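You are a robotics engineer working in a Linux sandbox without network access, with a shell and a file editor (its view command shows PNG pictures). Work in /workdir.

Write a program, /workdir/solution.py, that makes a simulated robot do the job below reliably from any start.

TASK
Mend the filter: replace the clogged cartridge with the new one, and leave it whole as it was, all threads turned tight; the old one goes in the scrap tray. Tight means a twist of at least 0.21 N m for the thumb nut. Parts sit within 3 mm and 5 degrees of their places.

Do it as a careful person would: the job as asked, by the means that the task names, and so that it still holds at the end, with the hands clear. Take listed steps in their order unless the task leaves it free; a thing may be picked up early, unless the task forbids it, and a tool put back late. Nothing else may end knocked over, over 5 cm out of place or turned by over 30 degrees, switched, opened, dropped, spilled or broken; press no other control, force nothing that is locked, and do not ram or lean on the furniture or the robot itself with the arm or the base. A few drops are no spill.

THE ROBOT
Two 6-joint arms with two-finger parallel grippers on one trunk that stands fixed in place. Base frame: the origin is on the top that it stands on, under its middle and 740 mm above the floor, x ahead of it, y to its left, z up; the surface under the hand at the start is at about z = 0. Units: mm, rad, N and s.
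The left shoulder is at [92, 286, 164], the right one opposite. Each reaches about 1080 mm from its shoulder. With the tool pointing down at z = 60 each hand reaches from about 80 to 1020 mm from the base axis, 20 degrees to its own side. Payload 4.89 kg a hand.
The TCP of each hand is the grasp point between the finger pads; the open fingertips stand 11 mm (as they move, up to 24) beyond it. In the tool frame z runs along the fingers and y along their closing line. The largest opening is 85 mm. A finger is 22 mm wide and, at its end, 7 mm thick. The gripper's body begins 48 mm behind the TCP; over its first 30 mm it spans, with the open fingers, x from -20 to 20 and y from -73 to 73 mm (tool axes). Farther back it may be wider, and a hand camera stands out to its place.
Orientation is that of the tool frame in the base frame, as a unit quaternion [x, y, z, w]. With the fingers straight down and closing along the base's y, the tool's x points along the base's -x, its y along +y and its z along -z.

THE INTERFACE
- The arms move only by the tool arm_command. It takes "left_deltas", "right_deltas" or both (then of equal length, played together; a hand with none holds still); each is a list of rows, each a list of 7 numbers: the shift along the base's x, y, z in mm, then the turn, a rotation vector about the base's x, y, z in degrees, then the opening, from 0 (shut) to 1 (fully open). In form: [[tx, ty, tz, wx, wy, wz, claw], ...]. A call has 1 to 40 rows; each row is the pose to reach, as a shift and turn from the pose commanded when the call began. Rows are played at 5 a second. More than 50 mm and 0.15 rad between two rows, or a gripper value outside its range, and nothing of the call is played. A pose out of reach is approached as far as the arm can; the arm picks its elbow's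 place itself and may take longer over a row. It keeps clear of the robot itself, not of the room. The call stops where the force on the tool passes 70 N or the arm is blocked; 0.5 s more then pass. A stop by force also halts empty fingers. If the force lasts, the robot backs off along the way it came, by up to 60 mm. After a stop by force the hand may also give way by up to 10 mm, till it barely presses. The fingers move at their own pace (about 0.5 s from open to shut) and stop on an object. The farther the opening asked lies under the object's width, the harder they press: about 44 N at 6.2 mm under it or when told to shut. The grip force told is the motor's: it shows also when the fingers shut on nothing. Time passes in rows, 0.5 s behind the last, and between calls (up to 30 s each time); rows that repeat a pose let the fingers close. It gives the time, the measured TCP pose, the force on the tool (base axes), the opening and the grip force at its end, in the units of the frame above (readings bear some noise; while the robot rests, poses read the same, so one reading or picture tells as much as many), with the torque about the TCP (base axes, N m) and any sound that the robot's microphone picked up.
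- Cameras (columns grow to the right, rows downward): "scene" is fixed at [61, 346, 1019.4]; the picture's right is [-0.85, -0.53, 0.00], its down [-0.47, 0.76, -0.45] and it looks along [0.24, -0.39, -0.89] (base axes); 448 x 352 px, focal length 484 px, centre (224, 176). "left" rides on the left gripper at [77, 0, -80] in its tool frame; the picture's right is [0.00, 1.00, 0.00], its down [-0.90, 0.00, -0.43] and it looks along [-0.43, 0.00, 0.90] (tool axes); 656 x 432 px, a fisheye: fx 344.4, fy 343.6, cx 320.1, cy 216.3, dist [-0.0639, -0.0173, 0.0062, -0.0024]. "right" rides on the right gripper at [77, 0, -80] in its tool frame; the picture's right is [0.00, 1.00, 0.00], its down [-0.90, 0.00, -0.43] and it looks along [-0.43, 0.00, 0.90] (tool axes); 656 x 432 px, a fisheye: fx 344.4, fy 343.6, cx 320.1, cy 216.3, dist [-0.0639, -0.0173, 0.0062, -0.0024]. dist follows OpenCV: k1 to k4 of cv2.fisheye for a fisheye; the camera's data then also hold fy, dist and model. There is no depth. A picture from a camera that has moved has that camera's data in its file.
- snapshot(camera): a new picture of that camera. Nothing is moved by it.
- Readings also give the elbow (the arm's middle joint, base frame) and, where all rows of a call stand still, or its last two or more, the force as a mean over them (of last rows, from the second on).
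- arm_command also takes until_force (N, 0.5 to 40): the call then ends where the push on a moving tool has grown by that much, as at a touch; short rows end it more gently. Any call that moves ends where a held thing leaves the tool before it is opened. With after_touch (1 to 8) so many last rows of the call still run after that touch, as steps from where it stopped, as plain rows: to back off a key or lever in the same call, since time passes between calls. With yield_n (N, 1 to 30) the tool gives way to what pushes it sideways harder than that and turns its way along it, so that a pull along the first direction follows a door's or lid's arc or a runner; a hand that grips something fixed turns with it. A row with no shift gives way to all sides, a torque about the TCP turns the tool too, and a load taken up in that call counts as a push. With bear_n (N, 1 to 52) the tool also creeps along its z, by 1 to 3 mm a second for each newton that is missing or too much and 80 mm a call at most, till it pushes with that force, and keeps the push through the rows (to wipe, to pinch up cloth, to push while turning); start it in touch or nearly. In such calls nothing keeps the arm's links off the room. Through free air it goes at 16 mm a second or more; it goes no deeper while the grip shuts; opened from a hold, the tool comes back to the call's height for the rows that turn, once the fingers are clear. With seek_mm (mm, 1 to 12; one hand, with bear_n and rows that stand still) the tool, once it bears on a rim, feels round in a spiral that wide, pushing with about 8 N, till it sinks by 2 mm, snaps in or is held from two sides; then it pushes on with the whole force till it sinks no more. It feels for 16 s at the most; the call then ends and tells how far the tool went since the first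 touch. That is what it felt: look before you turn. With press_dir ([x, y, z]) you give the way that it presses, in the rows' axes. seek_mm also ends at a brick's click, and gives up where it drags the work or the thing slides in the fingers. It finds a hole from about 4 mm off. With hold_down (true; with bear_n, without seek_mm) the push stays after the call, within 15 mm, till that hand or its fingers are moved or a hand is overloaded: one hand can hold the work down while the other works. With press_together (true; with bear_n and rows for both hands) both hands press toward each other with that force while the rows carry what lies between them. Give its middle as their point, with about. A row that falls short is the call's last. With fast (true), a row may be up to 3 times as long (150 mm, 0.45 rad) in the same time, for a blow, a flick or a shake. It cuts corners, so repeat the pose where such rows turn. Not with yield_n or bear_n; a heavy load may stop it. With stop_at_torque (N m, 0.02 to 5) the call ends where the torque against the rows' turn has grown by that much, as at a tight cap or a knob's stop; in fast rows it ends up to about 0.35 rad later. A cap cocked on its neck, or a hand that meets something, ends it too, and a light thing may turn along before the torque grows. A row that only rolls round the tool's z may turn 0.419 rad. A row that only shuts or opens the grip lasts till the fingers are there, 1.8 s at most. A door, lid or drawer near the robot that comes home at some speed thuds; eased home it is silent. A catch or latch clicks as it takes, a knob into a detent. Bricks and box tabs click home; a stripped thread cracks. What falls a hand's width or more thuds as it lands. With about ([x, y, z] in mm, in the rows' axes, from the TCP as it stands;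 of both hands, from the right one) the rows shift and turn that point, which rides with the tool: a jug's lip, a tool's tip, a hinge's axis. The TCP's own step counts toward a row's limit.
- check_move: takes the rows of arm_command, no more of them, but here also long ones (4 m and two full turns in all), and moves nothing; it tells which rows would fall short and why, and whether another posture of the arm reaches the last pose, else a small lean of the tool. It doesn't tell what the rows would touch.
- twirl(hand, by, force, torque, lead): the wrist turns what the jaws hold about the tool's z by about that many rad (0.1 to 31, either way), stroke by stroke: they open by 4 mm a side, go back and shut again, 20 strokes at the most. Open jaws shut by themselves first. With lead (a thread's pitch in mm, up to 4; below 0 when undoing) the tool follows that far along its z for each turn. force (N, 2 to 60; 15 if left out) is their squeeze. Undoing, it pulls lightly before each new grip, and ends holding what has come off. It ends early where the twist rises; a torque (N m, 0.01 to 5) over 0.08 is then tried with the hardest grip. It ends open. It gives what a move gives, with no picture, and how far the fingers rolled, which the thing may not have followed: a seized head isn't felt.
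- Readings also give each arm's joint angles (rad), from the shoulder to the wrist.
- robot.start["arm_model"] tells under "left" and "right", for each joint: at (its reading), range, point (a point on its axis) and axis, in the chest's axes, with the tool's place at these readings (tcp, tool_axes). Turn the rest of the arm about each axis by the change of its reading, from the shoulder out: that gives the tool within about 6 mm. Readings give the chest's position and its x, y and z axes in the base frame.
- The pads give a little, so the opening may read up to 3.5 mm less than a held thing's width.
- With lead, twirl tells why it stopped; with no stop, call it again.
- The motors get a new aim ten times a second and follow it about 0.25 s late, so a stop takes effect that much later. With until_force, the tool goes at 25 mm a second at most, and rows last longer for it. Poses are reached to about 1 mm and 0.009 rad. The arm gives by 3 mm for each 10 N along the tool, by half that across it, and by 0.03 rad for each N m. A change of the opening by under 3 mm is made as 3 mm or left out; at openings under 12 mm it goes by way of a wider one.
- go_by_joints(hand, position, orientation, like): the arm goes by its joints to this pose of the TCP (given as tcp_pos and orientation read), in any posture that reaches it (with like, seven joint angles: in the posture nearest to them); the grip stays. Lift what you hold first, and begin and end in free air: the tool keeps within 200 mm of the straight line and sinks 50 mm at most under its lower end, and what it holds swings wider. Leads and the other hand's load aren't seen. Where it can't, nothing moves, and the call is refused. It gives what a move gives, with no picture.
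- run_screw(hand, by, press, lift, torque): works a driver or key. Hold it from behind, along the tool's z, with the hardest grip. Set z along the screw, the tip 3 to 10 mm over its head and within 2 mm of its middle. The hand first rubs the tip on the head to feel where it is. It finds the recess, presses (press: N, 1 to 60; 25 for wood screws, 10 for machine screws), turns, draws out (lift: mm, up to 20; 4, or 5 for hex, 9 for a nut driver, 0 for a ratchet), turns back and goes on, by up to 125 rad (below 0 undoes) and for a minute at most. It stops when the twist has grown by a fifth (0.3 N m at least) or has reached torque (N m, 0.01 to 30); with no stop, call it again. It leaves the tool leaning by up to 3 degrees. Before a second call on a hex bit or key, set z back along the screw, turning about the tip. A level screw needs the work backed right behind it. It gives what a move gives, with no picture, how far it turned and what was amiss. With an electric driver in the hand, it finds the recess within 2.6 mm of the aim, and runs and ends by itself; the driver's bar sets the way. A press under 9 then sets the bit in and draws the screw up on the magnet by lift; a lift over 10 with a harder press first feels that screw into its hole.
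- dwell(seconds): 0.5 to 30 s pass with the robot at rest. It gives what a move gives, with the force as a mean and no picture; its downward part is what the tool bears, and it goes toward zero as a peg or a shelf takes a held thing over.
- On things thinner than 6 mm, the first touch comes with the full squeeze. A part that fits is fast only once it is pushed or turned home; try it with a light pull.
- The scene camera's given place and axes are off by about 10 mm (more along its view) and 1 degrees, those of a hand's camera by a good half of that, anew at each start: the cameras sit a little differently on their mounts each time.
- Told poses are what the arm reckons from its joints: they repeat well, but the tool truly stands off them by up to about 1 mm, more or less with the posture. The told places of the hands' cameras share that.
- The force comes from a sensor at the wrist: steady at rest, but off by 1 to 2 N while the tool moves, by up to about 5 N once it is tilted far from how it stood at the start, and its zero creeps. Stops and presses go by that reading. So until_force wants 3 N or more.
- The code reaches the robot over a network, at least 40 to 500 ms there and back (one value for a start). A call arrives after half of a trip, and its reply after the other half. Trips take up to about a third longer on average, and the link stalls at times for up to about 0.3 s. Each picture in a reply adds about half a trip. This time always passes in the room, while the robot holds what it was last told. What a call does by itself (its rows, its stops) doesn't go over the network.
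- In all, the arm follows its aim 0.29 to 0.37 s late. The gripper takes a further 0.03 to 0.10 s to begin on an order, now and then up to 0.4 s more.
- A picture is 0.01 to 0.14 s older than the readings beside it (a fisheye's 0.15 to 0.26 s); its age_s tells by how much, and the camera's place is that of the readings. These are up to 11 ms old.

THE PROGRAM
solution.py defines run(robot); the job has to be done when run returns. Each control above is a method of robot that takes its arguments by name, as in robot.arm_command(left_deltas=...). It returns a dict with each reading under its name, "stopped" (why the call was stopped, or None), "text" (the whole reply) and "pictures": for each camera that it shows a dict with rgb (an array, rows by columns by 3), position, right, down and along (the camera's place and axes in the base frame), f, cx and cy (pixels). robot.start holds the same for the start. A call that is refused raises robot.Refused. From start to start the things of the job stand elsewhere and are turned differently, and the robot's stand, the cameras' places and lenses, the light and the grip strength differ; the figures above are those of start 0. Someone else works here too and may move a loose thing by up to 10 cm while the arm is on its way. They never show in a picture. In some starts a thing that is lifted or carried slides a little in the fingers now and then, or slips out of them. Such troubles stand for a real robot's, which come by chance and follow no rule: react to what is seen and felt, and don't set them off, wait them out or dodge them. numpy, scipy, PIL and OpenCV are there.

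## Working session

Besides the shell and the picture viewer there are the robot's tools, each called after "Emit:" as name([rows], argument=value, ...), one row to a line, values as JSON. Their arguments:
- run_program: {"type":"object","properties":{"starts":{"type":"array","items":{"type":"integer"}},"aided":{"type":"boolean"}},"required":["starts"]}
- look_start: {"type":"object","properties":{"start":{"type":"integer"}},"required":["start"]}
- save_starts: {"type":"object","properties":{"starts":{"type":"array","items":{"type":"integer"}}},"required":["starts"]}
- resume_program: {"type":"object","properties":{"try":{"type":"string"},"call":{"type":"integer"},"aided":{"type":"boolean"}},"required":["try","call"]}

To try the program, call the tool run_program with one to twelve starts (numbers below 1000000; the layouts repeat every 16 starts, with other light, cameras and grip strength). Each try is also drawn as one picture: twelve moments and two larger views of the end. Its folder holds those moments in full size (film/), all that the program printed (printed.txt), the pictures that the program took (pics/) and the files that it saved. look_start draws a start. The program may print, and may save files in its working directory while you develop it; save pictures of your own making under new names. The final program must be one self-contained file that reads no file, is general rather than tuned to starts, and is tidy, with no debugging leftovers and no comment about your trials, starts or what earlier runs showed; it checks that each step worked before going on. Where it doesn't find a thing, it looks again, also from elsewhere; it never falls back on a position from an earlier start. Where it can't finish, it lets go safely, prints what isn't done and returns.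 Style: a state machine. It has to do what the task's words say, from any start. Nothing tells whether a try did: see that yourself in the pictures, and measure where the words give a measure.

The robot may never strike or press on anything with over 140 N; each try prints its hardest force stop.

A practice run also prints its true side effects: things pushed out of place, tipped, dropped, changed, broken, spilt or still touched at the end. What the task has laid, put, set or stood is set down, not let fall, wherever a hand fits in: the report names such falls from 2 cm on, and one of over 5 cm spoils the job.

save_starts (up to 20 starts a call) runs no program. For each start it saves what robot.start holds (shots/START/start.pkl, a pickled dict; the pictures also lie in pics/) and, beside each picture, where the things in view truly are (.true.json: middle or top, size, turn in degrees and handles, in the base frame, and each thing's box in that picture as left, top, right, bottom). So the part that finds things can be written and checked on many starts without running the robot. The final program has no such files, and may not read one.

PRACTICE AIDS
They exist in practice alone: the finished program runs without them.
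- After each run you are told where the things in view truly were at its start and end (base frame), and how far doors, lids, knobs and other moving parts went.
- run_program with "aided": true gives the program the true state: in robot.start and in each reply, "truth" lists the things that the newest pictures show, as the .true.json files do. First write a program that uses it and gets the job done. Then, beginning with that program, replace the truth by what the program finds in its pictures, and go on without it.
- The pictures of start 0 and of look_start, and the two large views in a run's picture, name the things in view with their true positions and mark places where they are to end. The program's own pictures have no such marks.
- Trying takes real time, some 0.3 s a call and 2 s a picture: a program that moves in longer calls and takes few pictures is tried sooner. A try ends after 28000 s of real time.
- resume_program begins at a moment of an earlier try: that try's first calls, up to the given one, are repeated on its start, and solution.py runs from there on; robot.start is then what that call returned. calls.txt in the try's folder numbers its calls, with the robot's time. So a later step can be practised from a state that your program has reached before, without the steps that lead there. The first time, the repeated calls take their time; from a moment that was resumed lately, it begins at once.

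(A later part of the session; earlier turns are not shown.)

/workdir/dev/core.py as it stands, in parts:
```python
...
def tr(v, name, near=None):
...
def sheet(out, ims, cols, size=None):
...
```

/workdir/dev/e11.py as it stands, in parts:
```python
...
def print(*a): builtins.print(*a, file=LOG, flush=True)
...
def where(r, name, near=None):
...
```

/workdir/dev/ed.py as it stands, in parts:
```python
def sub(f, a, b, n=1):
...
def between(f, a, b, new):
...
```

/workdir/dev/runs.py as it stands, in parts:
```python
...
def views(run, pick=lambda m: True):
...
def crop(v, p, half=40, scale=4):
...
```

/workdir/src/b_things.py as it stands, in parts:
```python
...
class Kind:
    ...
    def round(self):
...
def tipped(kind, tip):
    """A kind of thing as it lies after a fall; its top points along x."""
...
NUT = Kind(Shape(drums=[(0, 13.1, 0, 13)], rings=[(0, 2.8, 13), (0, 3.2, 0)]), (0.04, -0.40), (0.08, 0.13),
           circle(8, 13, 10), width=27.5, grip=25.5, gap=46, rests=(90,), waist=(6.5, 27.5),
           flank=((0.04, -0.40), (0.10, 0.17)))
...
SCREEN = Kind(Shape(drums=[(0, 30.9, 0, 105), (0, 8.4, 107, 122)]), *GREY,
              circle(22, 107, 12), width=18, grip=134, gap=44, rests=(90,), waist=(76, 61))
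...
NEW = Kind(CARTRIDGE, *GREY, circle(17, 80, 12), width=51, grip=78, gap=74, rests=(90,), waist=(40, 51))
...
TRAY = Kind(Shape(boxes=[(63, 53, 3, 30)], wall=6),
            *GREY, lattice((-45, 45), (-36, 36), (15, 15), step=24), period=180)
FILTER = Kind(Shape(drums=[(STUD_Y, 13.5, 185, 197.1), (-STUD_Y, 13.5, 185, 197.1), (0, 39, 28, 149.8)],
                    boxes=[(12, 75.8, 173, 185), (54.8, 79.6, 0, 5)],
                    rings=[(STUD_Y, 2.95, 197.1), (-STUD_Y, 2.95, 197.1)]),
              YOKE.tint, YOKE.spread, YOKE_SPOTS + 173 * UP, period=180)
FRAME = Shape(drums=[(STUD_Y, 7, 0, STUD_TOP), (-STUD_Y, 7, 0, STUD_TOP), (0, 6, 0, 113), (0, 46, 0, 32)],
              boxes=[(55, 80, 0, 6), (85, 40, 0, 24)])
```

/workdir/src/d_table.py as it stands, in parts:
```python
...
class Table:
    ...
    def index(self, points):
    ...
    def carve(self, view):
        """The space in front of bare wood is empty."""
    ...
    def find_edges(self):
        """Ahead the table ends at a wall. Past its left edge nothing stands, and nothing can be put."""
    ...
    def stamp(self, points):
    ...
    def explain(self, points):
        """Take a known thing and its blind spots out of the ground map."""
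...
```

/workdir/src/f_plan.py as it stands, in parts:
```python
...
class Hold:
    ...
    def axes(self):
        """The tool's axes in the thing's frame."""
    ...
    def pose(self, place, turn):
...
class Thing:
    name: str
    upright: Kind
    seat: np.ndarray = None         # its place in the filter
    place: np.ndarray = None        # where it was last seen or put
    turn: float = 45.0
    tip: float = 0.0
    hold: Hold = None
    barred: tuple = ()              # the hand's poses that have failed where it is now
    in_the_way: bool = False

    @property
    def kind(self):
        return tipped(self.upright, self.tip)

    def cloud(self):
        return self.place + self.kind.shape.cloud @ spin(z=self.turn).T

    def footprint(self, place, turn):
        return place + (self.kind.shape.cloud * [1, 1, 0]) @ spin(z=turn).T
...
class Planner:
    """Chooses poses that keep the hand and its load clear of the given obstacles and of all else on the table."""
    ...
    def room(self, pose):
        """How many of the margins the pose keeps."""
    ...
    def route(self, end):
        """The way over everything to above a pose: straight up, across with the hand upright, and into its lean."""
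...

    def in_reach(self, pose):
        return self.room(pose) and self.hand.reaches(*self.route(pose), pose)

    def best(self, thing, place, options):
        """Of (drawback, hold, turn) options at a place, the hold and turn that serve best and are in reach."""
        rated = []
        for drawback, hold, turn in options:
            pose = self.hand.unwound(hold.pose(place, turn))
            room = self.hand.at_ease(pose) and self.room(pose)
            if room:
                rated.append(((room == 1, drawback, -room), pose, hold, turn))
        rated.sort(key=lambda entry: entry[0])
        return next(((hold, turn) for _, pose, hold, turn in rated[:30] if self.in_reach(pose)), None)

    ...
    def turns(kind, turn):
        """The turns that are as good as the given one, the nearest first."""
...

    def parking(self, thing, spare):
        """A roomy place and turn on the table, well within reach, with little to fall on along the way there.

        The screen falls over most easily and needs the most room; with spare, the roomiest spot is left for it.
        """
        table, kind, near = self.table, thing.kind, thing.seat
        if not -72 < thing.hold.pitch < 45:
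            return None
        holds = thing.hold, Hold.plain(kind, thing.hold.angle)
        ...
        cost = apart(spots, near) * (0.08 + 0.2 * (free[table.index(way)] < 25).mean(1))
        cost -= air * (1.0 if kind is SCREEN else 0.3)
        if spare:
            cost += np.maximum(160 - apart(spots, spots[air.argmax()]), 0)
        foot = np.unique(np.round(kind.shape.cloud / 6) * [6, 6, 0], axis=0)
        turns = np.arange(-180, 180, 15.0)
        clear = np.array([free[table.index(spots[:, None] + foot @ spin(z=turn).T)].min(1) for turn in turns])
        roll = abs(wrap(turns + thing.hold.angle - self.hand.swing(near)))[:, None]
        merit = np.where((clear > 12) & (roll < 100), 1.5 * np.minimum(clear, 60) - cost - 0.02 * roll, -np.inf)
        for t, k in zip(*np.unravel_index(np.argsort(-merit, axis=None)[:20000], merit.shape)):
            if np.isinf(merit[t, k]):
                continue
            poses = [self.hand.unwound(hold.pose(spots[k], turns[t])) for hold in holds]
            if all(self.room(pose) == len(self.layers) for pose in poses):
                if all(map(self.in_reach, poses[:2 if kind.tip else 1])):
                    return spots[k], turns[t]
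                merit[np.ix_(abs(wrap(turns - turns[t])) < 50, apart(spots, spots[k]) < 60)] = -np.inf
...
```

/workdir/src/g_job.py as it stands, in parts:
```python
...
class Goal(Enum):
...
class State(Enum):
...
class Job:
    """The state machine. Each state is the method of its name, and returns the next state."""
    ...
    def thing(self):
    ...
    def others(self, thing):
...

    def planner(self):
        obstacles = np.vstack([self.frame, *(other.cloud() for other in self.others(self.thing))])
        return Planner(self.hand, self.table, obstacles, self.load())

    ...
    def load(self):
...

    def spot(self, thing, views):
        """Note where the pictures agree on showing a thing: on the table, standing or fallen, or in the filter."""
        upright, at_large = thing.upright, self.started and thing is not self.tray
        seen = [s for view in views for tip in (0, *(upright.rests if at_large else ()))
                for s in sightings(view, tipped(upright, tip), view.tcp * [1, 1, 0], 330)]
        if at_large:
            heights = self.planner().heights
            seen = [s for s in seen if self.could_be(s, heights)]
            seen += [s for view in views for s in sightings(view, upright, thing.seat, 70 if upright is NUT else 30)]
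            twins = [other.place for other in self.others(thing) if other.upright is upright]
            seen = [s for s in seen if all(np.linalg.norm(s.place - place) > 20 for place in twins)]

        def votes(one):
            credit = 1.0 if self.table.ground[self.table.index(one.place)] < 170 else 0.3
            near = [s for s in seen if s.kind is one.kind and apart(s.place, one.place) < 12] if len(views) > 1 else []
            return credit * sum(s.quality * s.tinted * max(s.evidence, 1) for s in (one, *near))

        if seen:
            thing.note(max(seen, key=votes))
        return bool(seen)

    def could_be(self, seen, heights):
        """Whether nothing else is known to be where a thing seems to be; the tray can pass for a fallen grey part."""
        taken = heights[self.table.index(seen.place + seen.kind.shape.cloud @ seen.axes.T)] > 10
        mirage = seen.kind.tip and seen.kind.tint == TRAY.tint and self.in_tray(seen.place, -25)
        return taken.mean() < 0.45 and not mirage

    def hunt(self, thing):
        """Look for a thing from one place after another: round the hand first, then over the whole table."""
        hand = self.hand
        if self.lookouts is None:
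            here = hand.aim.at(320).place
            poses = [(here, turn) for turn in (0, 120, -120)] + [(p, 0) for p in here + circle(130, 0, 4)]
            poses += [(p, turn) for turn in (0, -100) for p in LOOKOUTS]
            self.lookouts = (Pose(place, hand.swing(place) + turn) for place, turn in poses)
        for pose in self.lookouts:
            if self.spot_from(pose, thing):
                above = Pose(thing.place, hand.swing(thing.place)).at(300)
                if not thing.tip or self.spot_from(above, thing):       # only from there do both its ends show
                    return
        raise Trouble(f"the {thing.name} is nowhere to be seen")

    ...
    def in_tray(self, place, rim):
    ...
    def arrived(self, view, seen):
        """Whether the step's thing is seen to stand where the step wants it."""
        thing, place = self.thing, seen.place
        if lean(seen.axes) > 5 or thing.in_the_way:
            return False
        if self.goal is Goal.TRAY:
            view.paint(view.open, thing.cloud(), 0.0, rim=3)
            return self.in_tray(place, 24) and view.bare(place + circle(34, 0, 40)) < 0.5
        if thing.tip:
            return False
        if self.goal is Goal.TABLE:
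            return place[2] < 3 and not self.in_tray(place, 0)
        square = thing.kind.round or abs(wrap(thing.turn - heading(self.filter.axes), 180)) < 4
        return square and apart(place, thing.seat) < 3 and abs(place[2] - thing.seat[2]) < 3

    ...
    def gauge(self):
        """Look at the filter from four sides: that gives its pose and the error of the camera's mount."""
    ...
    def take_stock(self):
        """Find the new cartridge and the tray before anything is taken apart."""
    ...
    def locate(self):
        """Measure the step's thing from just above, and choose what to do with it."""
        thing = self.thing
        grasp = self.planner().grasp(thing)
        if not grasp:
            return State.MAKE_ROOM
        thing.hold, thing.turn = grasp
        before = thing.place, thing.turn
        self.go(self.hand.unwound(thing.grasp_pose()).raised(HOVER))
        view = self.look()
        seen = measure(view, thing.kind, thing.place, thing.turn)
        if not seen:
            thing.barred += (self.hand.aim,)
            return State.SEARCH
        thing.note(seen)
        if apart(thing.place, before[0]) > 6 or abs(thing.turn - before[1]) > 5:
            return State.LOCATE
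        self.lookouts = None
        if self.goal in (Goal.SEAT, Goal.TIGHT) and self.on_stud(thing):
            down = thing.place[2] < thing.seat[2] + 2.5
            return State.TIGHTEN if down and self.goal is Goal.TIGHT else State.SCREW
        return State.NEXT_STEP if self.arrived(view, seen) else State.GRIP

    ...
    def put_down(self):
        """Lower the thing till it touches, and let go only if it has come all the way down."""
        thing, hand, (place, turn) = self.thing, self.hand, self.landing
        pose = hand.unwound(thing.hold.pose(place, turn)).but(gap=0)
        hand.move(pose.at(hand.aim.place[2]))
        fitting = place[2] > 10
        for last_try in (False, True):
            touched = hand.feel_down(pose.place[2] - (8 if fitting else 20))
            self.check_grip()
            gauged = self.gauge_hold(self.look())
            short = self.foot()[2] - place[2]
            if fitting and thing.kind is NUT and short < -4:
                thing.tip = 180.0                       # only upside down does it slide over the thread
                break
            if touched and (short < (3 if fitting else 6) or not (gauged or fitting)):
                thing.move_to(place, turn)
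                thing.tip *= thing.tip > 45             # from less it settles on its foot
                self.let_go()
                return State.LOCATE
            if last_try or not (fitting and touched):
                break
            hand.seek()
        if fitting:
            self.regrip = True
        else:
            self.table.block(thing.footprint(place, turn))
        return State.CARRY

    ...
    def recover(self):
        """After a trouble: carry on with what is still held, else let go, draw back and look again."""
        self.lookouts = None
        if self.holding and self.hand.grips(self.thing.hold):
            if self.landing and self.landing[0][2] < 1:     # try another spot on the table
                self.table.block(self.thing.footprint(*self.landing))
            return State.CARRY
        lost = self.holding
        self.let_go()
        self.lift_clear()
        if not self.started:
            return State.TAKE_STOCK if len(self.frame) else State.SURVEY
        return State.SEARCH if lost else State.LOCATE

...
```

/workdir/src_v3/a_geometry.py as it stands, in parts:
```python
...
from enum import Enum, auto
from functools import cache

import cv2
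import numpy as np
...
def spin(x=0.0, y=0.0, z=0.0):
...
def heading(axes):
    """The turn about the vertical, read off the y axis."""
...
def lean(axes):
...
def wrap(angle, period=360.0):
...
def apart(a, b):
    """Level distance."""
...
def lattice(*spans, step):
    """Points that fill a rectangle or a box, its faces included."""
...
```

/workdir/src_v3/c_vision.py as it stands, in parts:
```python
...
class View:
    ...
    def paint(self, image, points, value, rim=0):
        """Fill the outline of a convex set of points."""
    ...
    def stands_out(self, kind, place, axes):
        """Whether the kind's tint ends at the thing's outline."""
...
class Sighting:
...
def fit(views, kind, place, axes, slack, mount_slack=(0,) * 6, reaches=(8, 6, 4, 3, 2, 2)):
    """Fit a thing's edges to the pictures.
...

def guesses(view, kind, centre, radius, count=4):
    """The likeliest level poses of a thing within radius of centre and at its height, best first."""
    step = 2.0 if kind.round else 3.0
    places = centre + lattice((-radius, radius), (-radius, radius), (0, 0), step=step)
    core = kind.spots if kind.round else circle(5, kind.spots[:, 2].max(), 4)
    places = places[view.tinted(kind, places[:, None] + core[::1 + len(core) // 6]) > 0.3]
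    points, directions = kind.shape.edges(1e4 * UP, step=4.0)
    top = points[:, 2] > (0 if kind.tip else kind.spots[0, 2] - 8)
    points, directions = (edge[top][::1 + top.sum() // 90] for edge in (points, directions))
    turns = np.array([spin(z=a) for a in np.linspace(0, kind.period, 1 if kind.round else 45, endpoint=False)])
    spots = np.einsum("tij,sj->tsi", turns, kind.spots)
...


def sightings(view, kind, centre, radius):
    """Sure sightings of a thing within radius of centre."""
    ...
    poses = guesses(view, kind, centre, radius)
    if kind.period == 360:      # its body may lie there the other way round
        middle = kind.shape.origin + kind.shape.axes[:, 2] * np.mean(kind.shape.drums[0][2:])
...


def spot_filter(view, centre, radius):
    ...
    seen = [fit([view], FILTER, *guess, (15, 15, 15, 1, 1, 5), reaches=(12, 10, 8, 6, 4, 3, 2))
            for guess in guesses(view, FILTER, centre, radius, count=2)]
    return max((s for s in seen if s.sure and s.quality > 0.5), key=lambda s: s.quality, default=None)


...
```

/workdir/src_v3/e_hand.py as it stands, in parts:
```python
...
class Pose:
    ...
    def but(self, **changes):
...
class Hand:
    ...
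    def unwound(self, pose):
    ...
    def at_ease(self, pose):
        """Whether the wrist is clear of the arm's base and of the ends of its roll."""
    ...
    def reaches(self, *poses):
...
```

View /workdir/runs/021_start4/film.png

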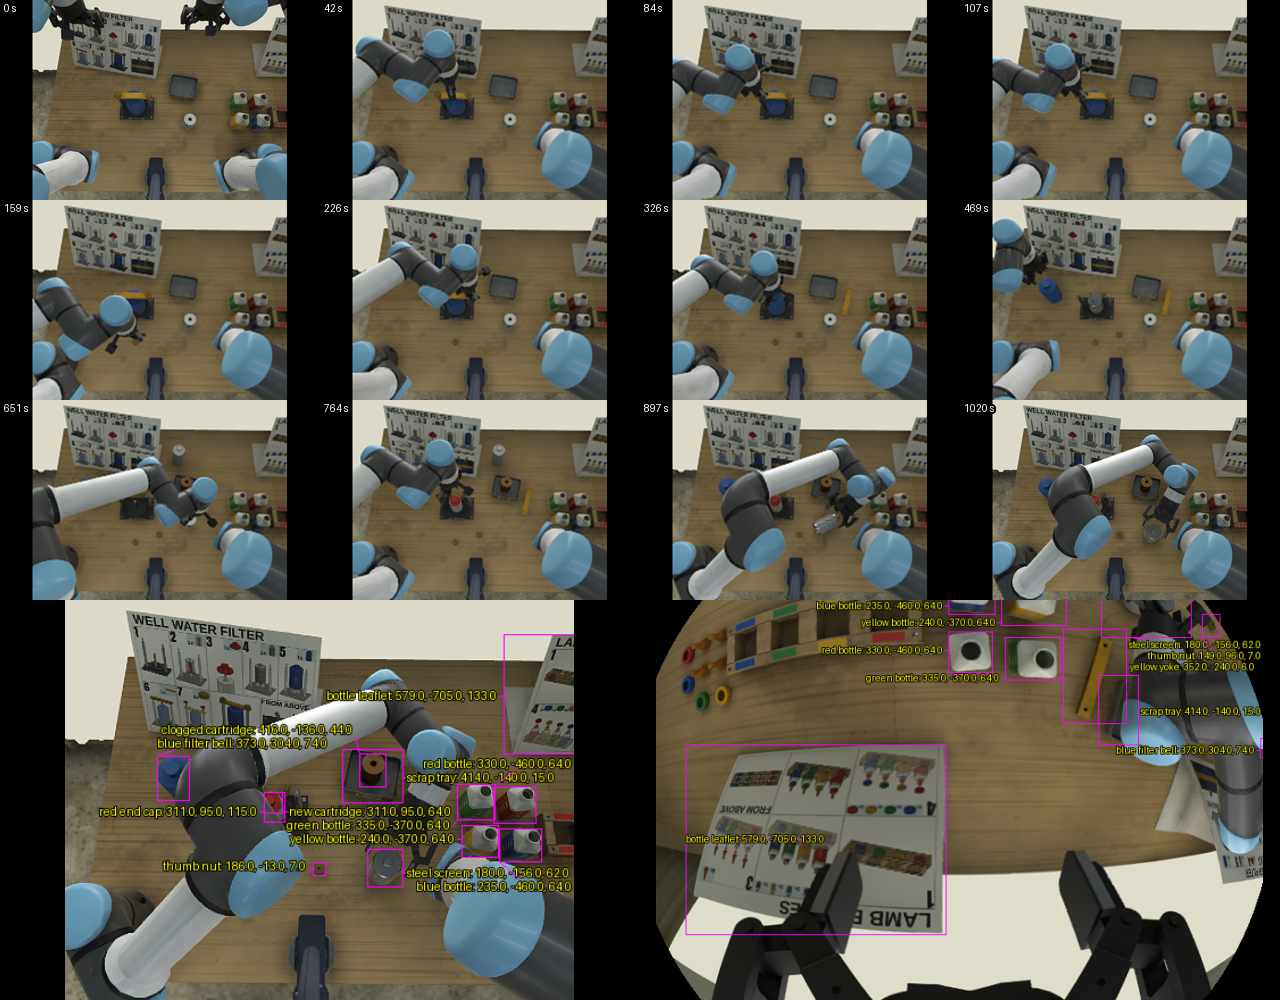

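```bash
cd /workdir/dev && cat > t18.py <<'EOF'
from runs import *
ims=[]
for run,calls,true in (('021_start4',(360,363),(374,-28,213)),('021_start0',(158,161),(384,233,-81))):
    for v in views(run, lambda m: m['call'] in calls):
        kind=tipped(SCREEN,90)
        G=guesses(v,kind,v.tcp*[1,1,0],330)
        print(run,v.m['call'],[(p[:2].round(),round(heading(a))) for p,a in G])
        middle = kind.shape.origin + kind.shape.axes[:, 2] * np.mean(kind.shape.drums[0][2:])
        G+=[(place + 2 * middle[0] * axes[:, 0], axes @ spin(z=180)) for place, axes in G]
        for p,a in G:
            s=fit([v],kind,p,a,(10,10,0,0,0,5),reaches=(5,3,2,2))
            if apart(s.place,true)<60: print('   ',s.place[:2].round(),round(heading(s.axes)),f'q {s.quality:.2f} ev {s.evidence:.0f} t {s.tinted:.2f}',v.stands_out(kind,s.place,s.axes))
        ims.append(crop(v,(true[0],true[1],30),110,3))
sheet('/workdir/pics/v.png',ims,2)
EOF
python3 t18.py
```

```text
021_start4 360 [(array([606.,  32.]), -96), (array([573.,  38.]), -96), (array([603.,  17.]), -96), (array([552.,  26.]), -96)]
021_start4 363 [(array([717., 173.]), -168), (array([714., 188.]), -176), (array([402., -10.]), 32), (array([618.,  26.]), -104)]
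    [401. -10.] 33 q 0.60 ev 49 t 0.96 True
    [361. -36.] -147 q 0.64 ev 58 t 0.96 True
021_start0 158 [(array([381., 267.]), 96), (array([261., -27.]), 0), (array([381., 252.]), 104), (array([387., 219.]), -80)]
    [379. 266.] 98 q 0.47 ev 32 t 0.98 True
    [381. 251.] 100 q 0.40 ev 14 t 0.92 True
    [386. 220.] -81 q 0.55 ev 46 t 0.97 True
    [386. 220.] -82 q 0.55 ev 47 t 0.97 True
    [390. 204.] -80 q 0.38 ev 8 t 0.86 True
    [379. 266.] 98 q 0.48 ev 35 t 0.98 True
021_start0 161 [(array([265., -60.]), 0), (array([265., -42.]), 0), (array([217., -63.]), -176), (array([ 232., -102.]), -176)]
```

View /workdir/pics/v.png

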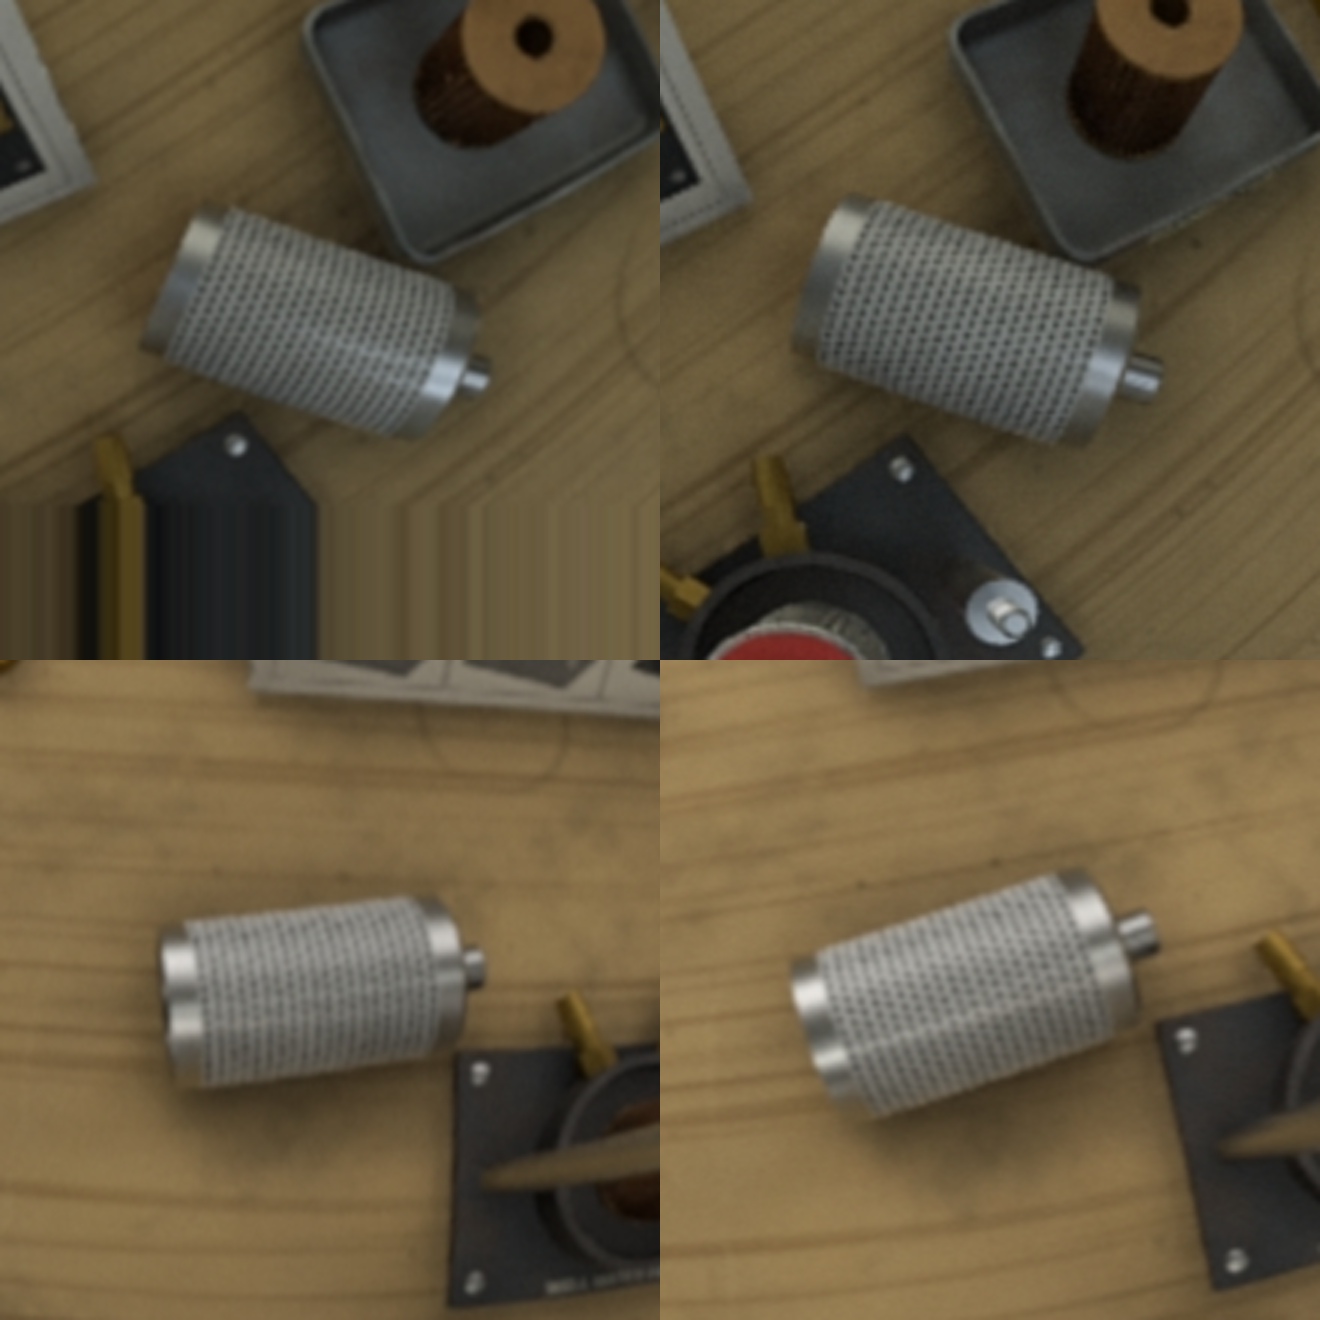

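```bash
cd /workdir && cat > /tmp/e5.py <<'EOF'
import sys; sys.path.insert(0,'/workdir/dev')
from ed import *
between('c_vision.py', 'def guesses(', '    core = kind.spots', '''def around(centre, radius):
    """Places to try within radius of centre, at its height."""
    return centre + lattice((-radius, radius), (-radius, radius), (0, 0), step=2.5)


def guesses(view, kind, places, count=4):
    """The likeliest level poses of a thing at one of the places, best first."""
''')
between('c_vision.py', 'def sightings(', '    if kind.period == 360', '''def sightings(view, kind, places):
    """Sure sightings of a thing at or near one of the places."""
    slack = (10, 10, 0, 0, 0, 0 if kind.round else 5)
    poses = guesses(view, kind, places)
''')
sub('c_vision.py', 'guesses(view, FILTER, centre, radius, count=2)', 'guesses(view, FILTER, around(centre, radius), count=2)')
between('g_job.py', '    def spot(self', '        def votes', '''    def spot(self, thing, views):
        """Note where the pictures agree on showing a thing."""
        if self.started and thing is not self.tray:
            seen = [s for view in views for s in self.strays(thing, view)]
        else:
            seen = [s for view in views for s in sightings(view, thing.kind, around(view.tcp * [1, 1, 0], 330))]

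''')
between('g_job.py', '    def could_be', '    def hunt', '''    def strays(self, thing, view):
        """Sightings of a part in the filter, or standing or fallen where nothing else is known to be."""
        upright, table = thing.upright, self.table
        places = around(view.tcp * [1, 1, 0], 330)
        taken = (table.stamp(self.obstacles()) > 10) | (table.ground > 170)
        places = places[~taken[table.index(places)]]
        seen = sightings(view, upright, around(thing.seat, 70 if upright is NUT else 30))
        seen += sightings(view, upright, places)
        if upright.tint == TRAY.tint:       # the tray and the filter's foot can pass for a fallen grey part
            for cloud in (self.tray.cloud(), self.frame[self.frame[:, 2] < 10]):
                view.paint(view.open, cloud, 0.0, rim=1)
        seen += [s for tip in upright.rests for s in sightings(view, tipped(upright, tip), places)]
        twins = [other.place for other in self.others(thing) if other.upright is upright]
        return [s for s in seen if all(np.linalg.norm(s.place - place) > 20 for place in twins)]

''')
between('g_job.py', '    def planner(self)', '    def parking', '''    def obstacles(self):
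        return np.vstack([self.frame, *(other.cloud() for other in self.others(self.thing))])

    def planner(self):
        return Planner(self.hand, self.table, self.obstacles(), self.load())

''')
# falls
sub('f_plan.py', '''    in_the_way: bool = False
''', '''    in_the_way: bool = False
    fell: bool = False              # it has dropped, and not been set down since
''')
sub('g_job.py', '''        if lean(seen.axes) > 5 or thing.in_the_way:''', '''        if lean(seen.axes) > 5 or thing.in_the_way or (thing.fell and self.goal is not Goal.TABLE):''')
sub('g_job.py', '''                thing.tip *= thing.tip > 45             # from less it settles on its foot
''', '''                thing.tip *= thing.tip > 45             # from less it settles on its foot
                thing.fell = False
''')
sub('g_job.py', '''        lost = self.holding
''', '''        lost = self.holding
        self.thing.fell |= lost
''')
sub('g_job.py', '''        thing = self.thing
        loose = [''', '''        thing = self.thing
        if self.goal is Goal.TRAY and self.in_tray(thing.place, 20):
            return State.NEXT_STEP
        loose = [''')
# parking
between('f_plan.py', '    def in_reach', '    def best', '''    def in_reach(self, pose, leeway=0.0):
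        """Whether the hand can get to the pose, with so much to spare towards the other arm."""
        if not self.room(pose):
            return False
        way = [*self.route(pose), pose]
        return self.hand.reaches(*way, *(p.but(place=p.place - [0, leeway, 0]) for p in (pose, way[-2])))

''')
between('f_plan.py', '        merit = np.where((clear', None, '''        merit = np.where(clear > 12, 1.5 * np.minimum(clear, 60) - cost - 0.02 * roll, -np.inf)
        order = list(zip(*np.unravel_index(np.argsort(-merit, axis=None)[:30000], merit.shape)))
        for margins, (t, k) in product((4, 2), order):
            if np.isinf(merit[t, k]):
                continue
            poses = [self.hand.unwound(hold.pose(spots[k], turns[t])) for hold in holds]
            if all(self.hand.at_ease(pose) and self.room(pose) >= margins for pose in poses):
                if all(self.in_reach(pose, leeway=20) for pose in poses[:2 if kind.tip else 1]):
                    return spots[k], turns[t]
                merit[np.ix_(abs(wrap(turns - turns[t])) < 50, apart(spots, spots[k]) < 60)] = -np.inf
        return None


''')
sub('a_geometry.py', 'from functools import cache\n', 'from functools import cache\nfrom itertools import product\n')
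EOF
python3 /tmp/e5.py && cd dev && cat > t19.py <<'EOF'
# re-run spot on the search pictures of earlier runs
from runs import *
import sys
class Rb:
    Refused = KeyError
    def __init__(s, st): s.start = st
KEY={'left thumb nut':'nut','right thumb nut':'nut','yoke':'yoke','bell':'bell','screen':'screen','end cap':'cap','clogged cartridge':'clogged','new cartridge':'new cart'}
import collections; C=collections.Counter()
for run in sys.argv[1:]:
    n=int(run.split('start')[1]); st = pickle.load(open(f'/workdir/shots/{n%16}/start.pkl', 'rb'))
    V=views(run, lambda m: m['state'] in('survey','gauge','search'))
    job=Job(Rb(st)); mount,place,axes=pickle.load(open(f'/workdir/runs/{run}/gauge.pkl','rb'))
    job.camera=V[0].camera
    whole = job.filter = Sighting(FILTER, place, axes, 1, 1, 1, None); job.frame = whole.place + FRAME.cloud @ whole.axes.T
    for t in (*job.parts, job.new): t.seat = whole.place + whole.axes @ t.seat
    job.views=[v for v in V if v.m['state']!='search']
    for v in job.views: job.table.carve(v)
    job.table.find_edges(); job.table.explain(job.frame); job.take_stock()
    M=pickle.load(open(f'/workdir/runs/{run}/meta.pkl','rb')); done=collections.Counter()
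    for v in V:
        m=v.m
        if m['state']!='search': continue
        done[m['thing']]+=1
        if done[m['thing']]>5: continue
        for t in job.parts+[job.new]:
            last=[k for k in M if k['call']<=m['call'] and k['thing']==t.name]
            if last: t.place,t.turn,t.tip=last[-1]['place'],last[-1]['turn'],last[-1]['tip']
            elif t is not job.new: t.place=t.seat
            if t.name==m['thing']: job.steps=[(t,Goal.SEAT)]
        t=job.thing; t0=time.time(); job.table.carve(v); r=job.spot(t,[v]); T=tr(v,KEY[t.name],t.place)
        if T and r:
            e=apart(t.cloud().mean(0),T['centre']); tipok=abs(t.tip-T['tilt'])<15 or (t.upright is NUT and t.tip%180==T['tilt']%180)
            dirok=t.kind.period!=360 or abs(wrap(t.turn-T['yaw']-90))<20
            res='ok' if e<14 and tipok and dirok else 'dir' if e<25 and tipok else 'WRONG'
        else: res='miss' if T else 'WRONG' if r else 'none'
        C[res]+=1
        if res not in('ok','none'): print(run,m['call'],t.name,res,t.place[:2].round(),t.tip,round(t.turn),T and (T['centre'][:2],T['tilt'],T['yaw'],'dist',round(apart(v.tcp,T['centre']))),f'{time.time()-t0:.1f}s')
print(C)
EOF
ls ../shots | tr '\n' ' '; (python3 t19.py 021_start0 021_start3 021_start4 021_start5 020_start131 > /tmp/a.txt 2>&1 &) ; python3 t19.py 021_start9 021_start12 020_start109 019_start1 019_start8; sleep 30; cat /tmp/a.txt
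```

```text
0 1 10 11 12 13 14 15 2 3 4 5 6 7 8 9 021_start9 922 end cap dir [ 450. -104.] 132 -135 ([446.0, -107.0], 128, -53.0, 'dist', 1) 0.4s
021_start9 925 end cap dir [ 450. -104.] 132 -135 ([446.0, -107.0], 128, -53.0, 'dist', 6) 0.4s
021_start12 137 bell dir [414. -31.] 90 -5 ([380.0, -28.0], 90, 85.0, 'dist', 153) 0.6s
021_start12 140 bell dir [413. -32.] 90 -5 ([380.0, -28.0], 90, 85.0, 'dist', 34) 0.5s
020_start109 166 screen miss [310.  94.] 0.0 60 ([311.0, 94.0], 0, -85.0, 'dist', 2) 0.7s
020_start109 169 screen miss [310.  94.] 0.0 60 ([311.0, 94.0], 0, -85.0, 'dist', 2) 0.7s
020_start109 172 screen miss [310.  94.] 0.0 60 ([311.0, 94.0], 0, -85.0, 'dist', 2) 0.7s
020_start109 175 screen miss [310.  94.] 0.0 60 ([311.0, 94.0], 0, -85.0, 'dist', 129) 0.9s
019_start1 281 new cartridge miss [ 267. -130.] 0.0 90 ([558.0, 395.0], 90, 180.0, 'dist', 16) 1.3s
019_start1 284 new cartridge WRONG [565. 382.] 0.0 90 ([558.0, 395.0], 90, 180.0, 'dist', 16) 1.0s
019_start1 529 left thumb nut miss [352. 244.] 90 90 ([352.0, 244.0], 90, 0.0, 'dist', 16) 0.3s
019_start1 532 left thumb nut WRONG [263. 151.] 90 89 ([352.0, 244.0], 90, 0.0, 'dist', 16) 0.4s
019_start8 269 end cap miss [310.  95.] 0.0 60 ([322.0, 755.0], 0, -170.0, 'dist', 296) 0.2s
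019_start8 272 end cap miss [310.  95.] 0.0 60 ([322.0, 755.0], 0, -170.0, 'dist', 296) 0.2s
019_start8 275 end cap miss [310.  95.] 0.0 60 ([322.0, 755.0], 0, -170.0, 'dist', 297) 0.2s
019_start8 278 end cap miss [310.  95.] 0.0 60 ([322.0, 755.0], 0, -170.0, 'dist', 328) 0.2s
019_start8 281 end cap miss [310.  95.] 0.0 60 ([322.0, 755.0], 0, -170.0, 'dist', 166) 0.2s
Counter({'ok': 22, 'miss': 11, 'dir': 4, 'WRONG': 2})
021_start3 153 screen dir [252. 370.] 90 161 ([266.0, 365.0], 90, -109.0, 'dist', 137) 0.9s
021_start3 156 screen dir [252. 371.] 90 161 ([266.0, 365.0], 90, -109.0, 'dist', 15) 1.0s
021_start4 360 screen miss [ 568. -100.] 0.0 -45 ([374.0, -28.0], 90, 123.0, 'dist', 106) 1.1s
Counter({'ok': 25, 'dir': 2, 'miss': 1})
```

```bash
cd /workdir/dev && grep -n "spot#1[6-9]\|nowhere" ../runs/020_start109/log.txt | cut -c1-120; cat > t18.py <<'EOF'
from runs import *
ims=[]
for run,calls,true,kind,z in (('020_start109',(166,175),(311,94),SCREEN,24),('019_start1',(281,284),(558,395),tipped(NEW,90),0),('019_start1',(529,532),(352,244),tipped(NUT,90),0),('021_start4',(360,),(374,-28),tipped(SCREEN,90),0)):
    for v in views(run, lambda m: m['call'] in calls):
        G=guesses(v,kind,around(np.array([*true,z]),40))
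        print(run,v.m['call'],[(p[:2].round(),round(heading(a))) for p,a in G])
        for p,a in G:
            s=fit([v],kind,p,a,(10,10,0,0,0,0 if kind.round else 5),reaches=(5,3,2,2))
            if apart(s.place,true)<60: print('   ',s.place[:2].round(),round(heading(s.axes)),f'q {s.quality:.2f} ev {s.evidence:.0f} t {s.tinted:.2f}',v.stands_out(kind,s.place,s.axes))
        ims.append(crop(v,(true[0],true[1],z+(100 if z else 20)),60,3))
sheet('/workdir/pics/v.png',ims,4)
EOF
python3 t18.py
```

```text
5:   spot#19 new cartridge True [247.2 -80.7   0. ] tip 0.0 turn 45 TRUE [248.0, -81.0] z0.0 tilt 0 yaw 156.0
6:   spot#19 scrap tray True [ 371.1 -179.4    0. ] tip 0.0 turn 71 TRUE [372.0, -180.0] z0.0 tilt 0 yaw -109.0
147:   spot#166 screen False [309.6  94.5  24. ] tip 0.0 turn 60 TRUE [311.0, 94.0] z24.0 tilt 0 yaw -85.0
148:   spot#169 screen False [309.6  94.5  24. ] tip 0.0 turn 60 TRUE [311.0, 94.0] z24.0 tilt 0 yaw -85.0
149:   spot#172 screen False [309.6  94.5  24. ] tip 0.0 turn 60 TRUE [311.0, 94.0] z24.0 tilt 0 yaw -85.0
150:   spot#175 screen False [309.6  94.5  24. ] tip 0.0 turn 60 TRUE [311.0, 94.0] z24.0 tilt 0 yaw -85.0
151:   spot#178 screen True [310.4  93.5  24. ] tip 0.0 turn 60 TRUE [311.0, 94.0] z24.0 tilt 0 yaw -85.0
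020_start109 166 [(array([311.,  94.]), 0), (array([294., 106.]), 0), (array([296.,  82.]), 0), (array([314.,  79.]), 0)]
    [311.  93.] 0 q 0.68 ev 89 t 0.99 False
    [294. 106.] 0 q 0.28 ev -4 t 0.90 False
    [294.  82.] 0 q 0.16 ev -34 t 0.93 False
    [315.  78.] 0 q 0.16 ev -33 t 0.65 False
020_start109 175 [(array([308.,  92.]), 0), (array([324.,  96.]), 0), (array([326.,  82.]), 0), (array([321., 112.]), 0)]
    [311.  93.] 0 q 0.68 ev 77 t 0.91 False
    [322.  96.] 0 q 0.24 ev -10 t 0.90 False
    [327.  80.] 0 q 0.21 ev -21 t 0.89 False
    [321. 110.] 0 q 0.18 ev -21 t 0.91 False
019_start1 281 [(array([560., 395.]), 88), (array([546., 395.]), 88), (array([576., 398.]), 96), (array([570., 380.]), 176)]
    [560. 396.] 89 q 0.83 ev 65 t 0.93 True
    [545. 396.] 86 q 0.33 ev 6 t 0.90 True
    [575. 396.] 94 q 0.37 ev 11 t 0.69 True
    [570. 379.] 177 q 0.30 ev -4 t 0.65 True
019_start1 284 [(array([560., 395.]), 88), (array([576., 398.]), 84), (array([546., 398.]), 88), (array([548., 382.]), 0)]
    [560. 396.] 90 q 0.81 ev 78 t 0.86 True
    [576. 397.] 83 q 0.35 ev 5 t 0.88 True
    [548. 396.] 90 q 0.50 ev 29 t 0.64 True
    [545. 382.] 0 q 0.43 ev 30 t 0.58 True
019_start1 529 [(array([350., 244.]), 88), (array([364., 244.]), 96)]
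    [349. 244.] 88 q 0.31 ev 4 t 0.83 True
    [365. 244.] 96 q 0.33 ev 4 t 0.35 True
019_start1 532 [(array([352., 244.]), 96), (array([367., 246.]), 4)]
    [353. 245.] 94 q 0.52 ev 19 t 0.87 True
    [367. 248.] 4 q 0.10 ev -1 t 0.35 True
021_start4 360 [(array([402., -10.]), 32), (array([366., -30.]), 120), (array([389., -20.]), 32), (array([354., -40.]), 128)]
    [401. -10.] 33 q 0.56 ev 47 t 0.93 True
    [366. -32.] 124 q 0.34 ev 11 t 0.94 True
    [388. -19.] 33 q 0.47 ev 30 t 0.85 True
    [354. -40.] 126 q 0.26 ev -2 t 0.86 True
```

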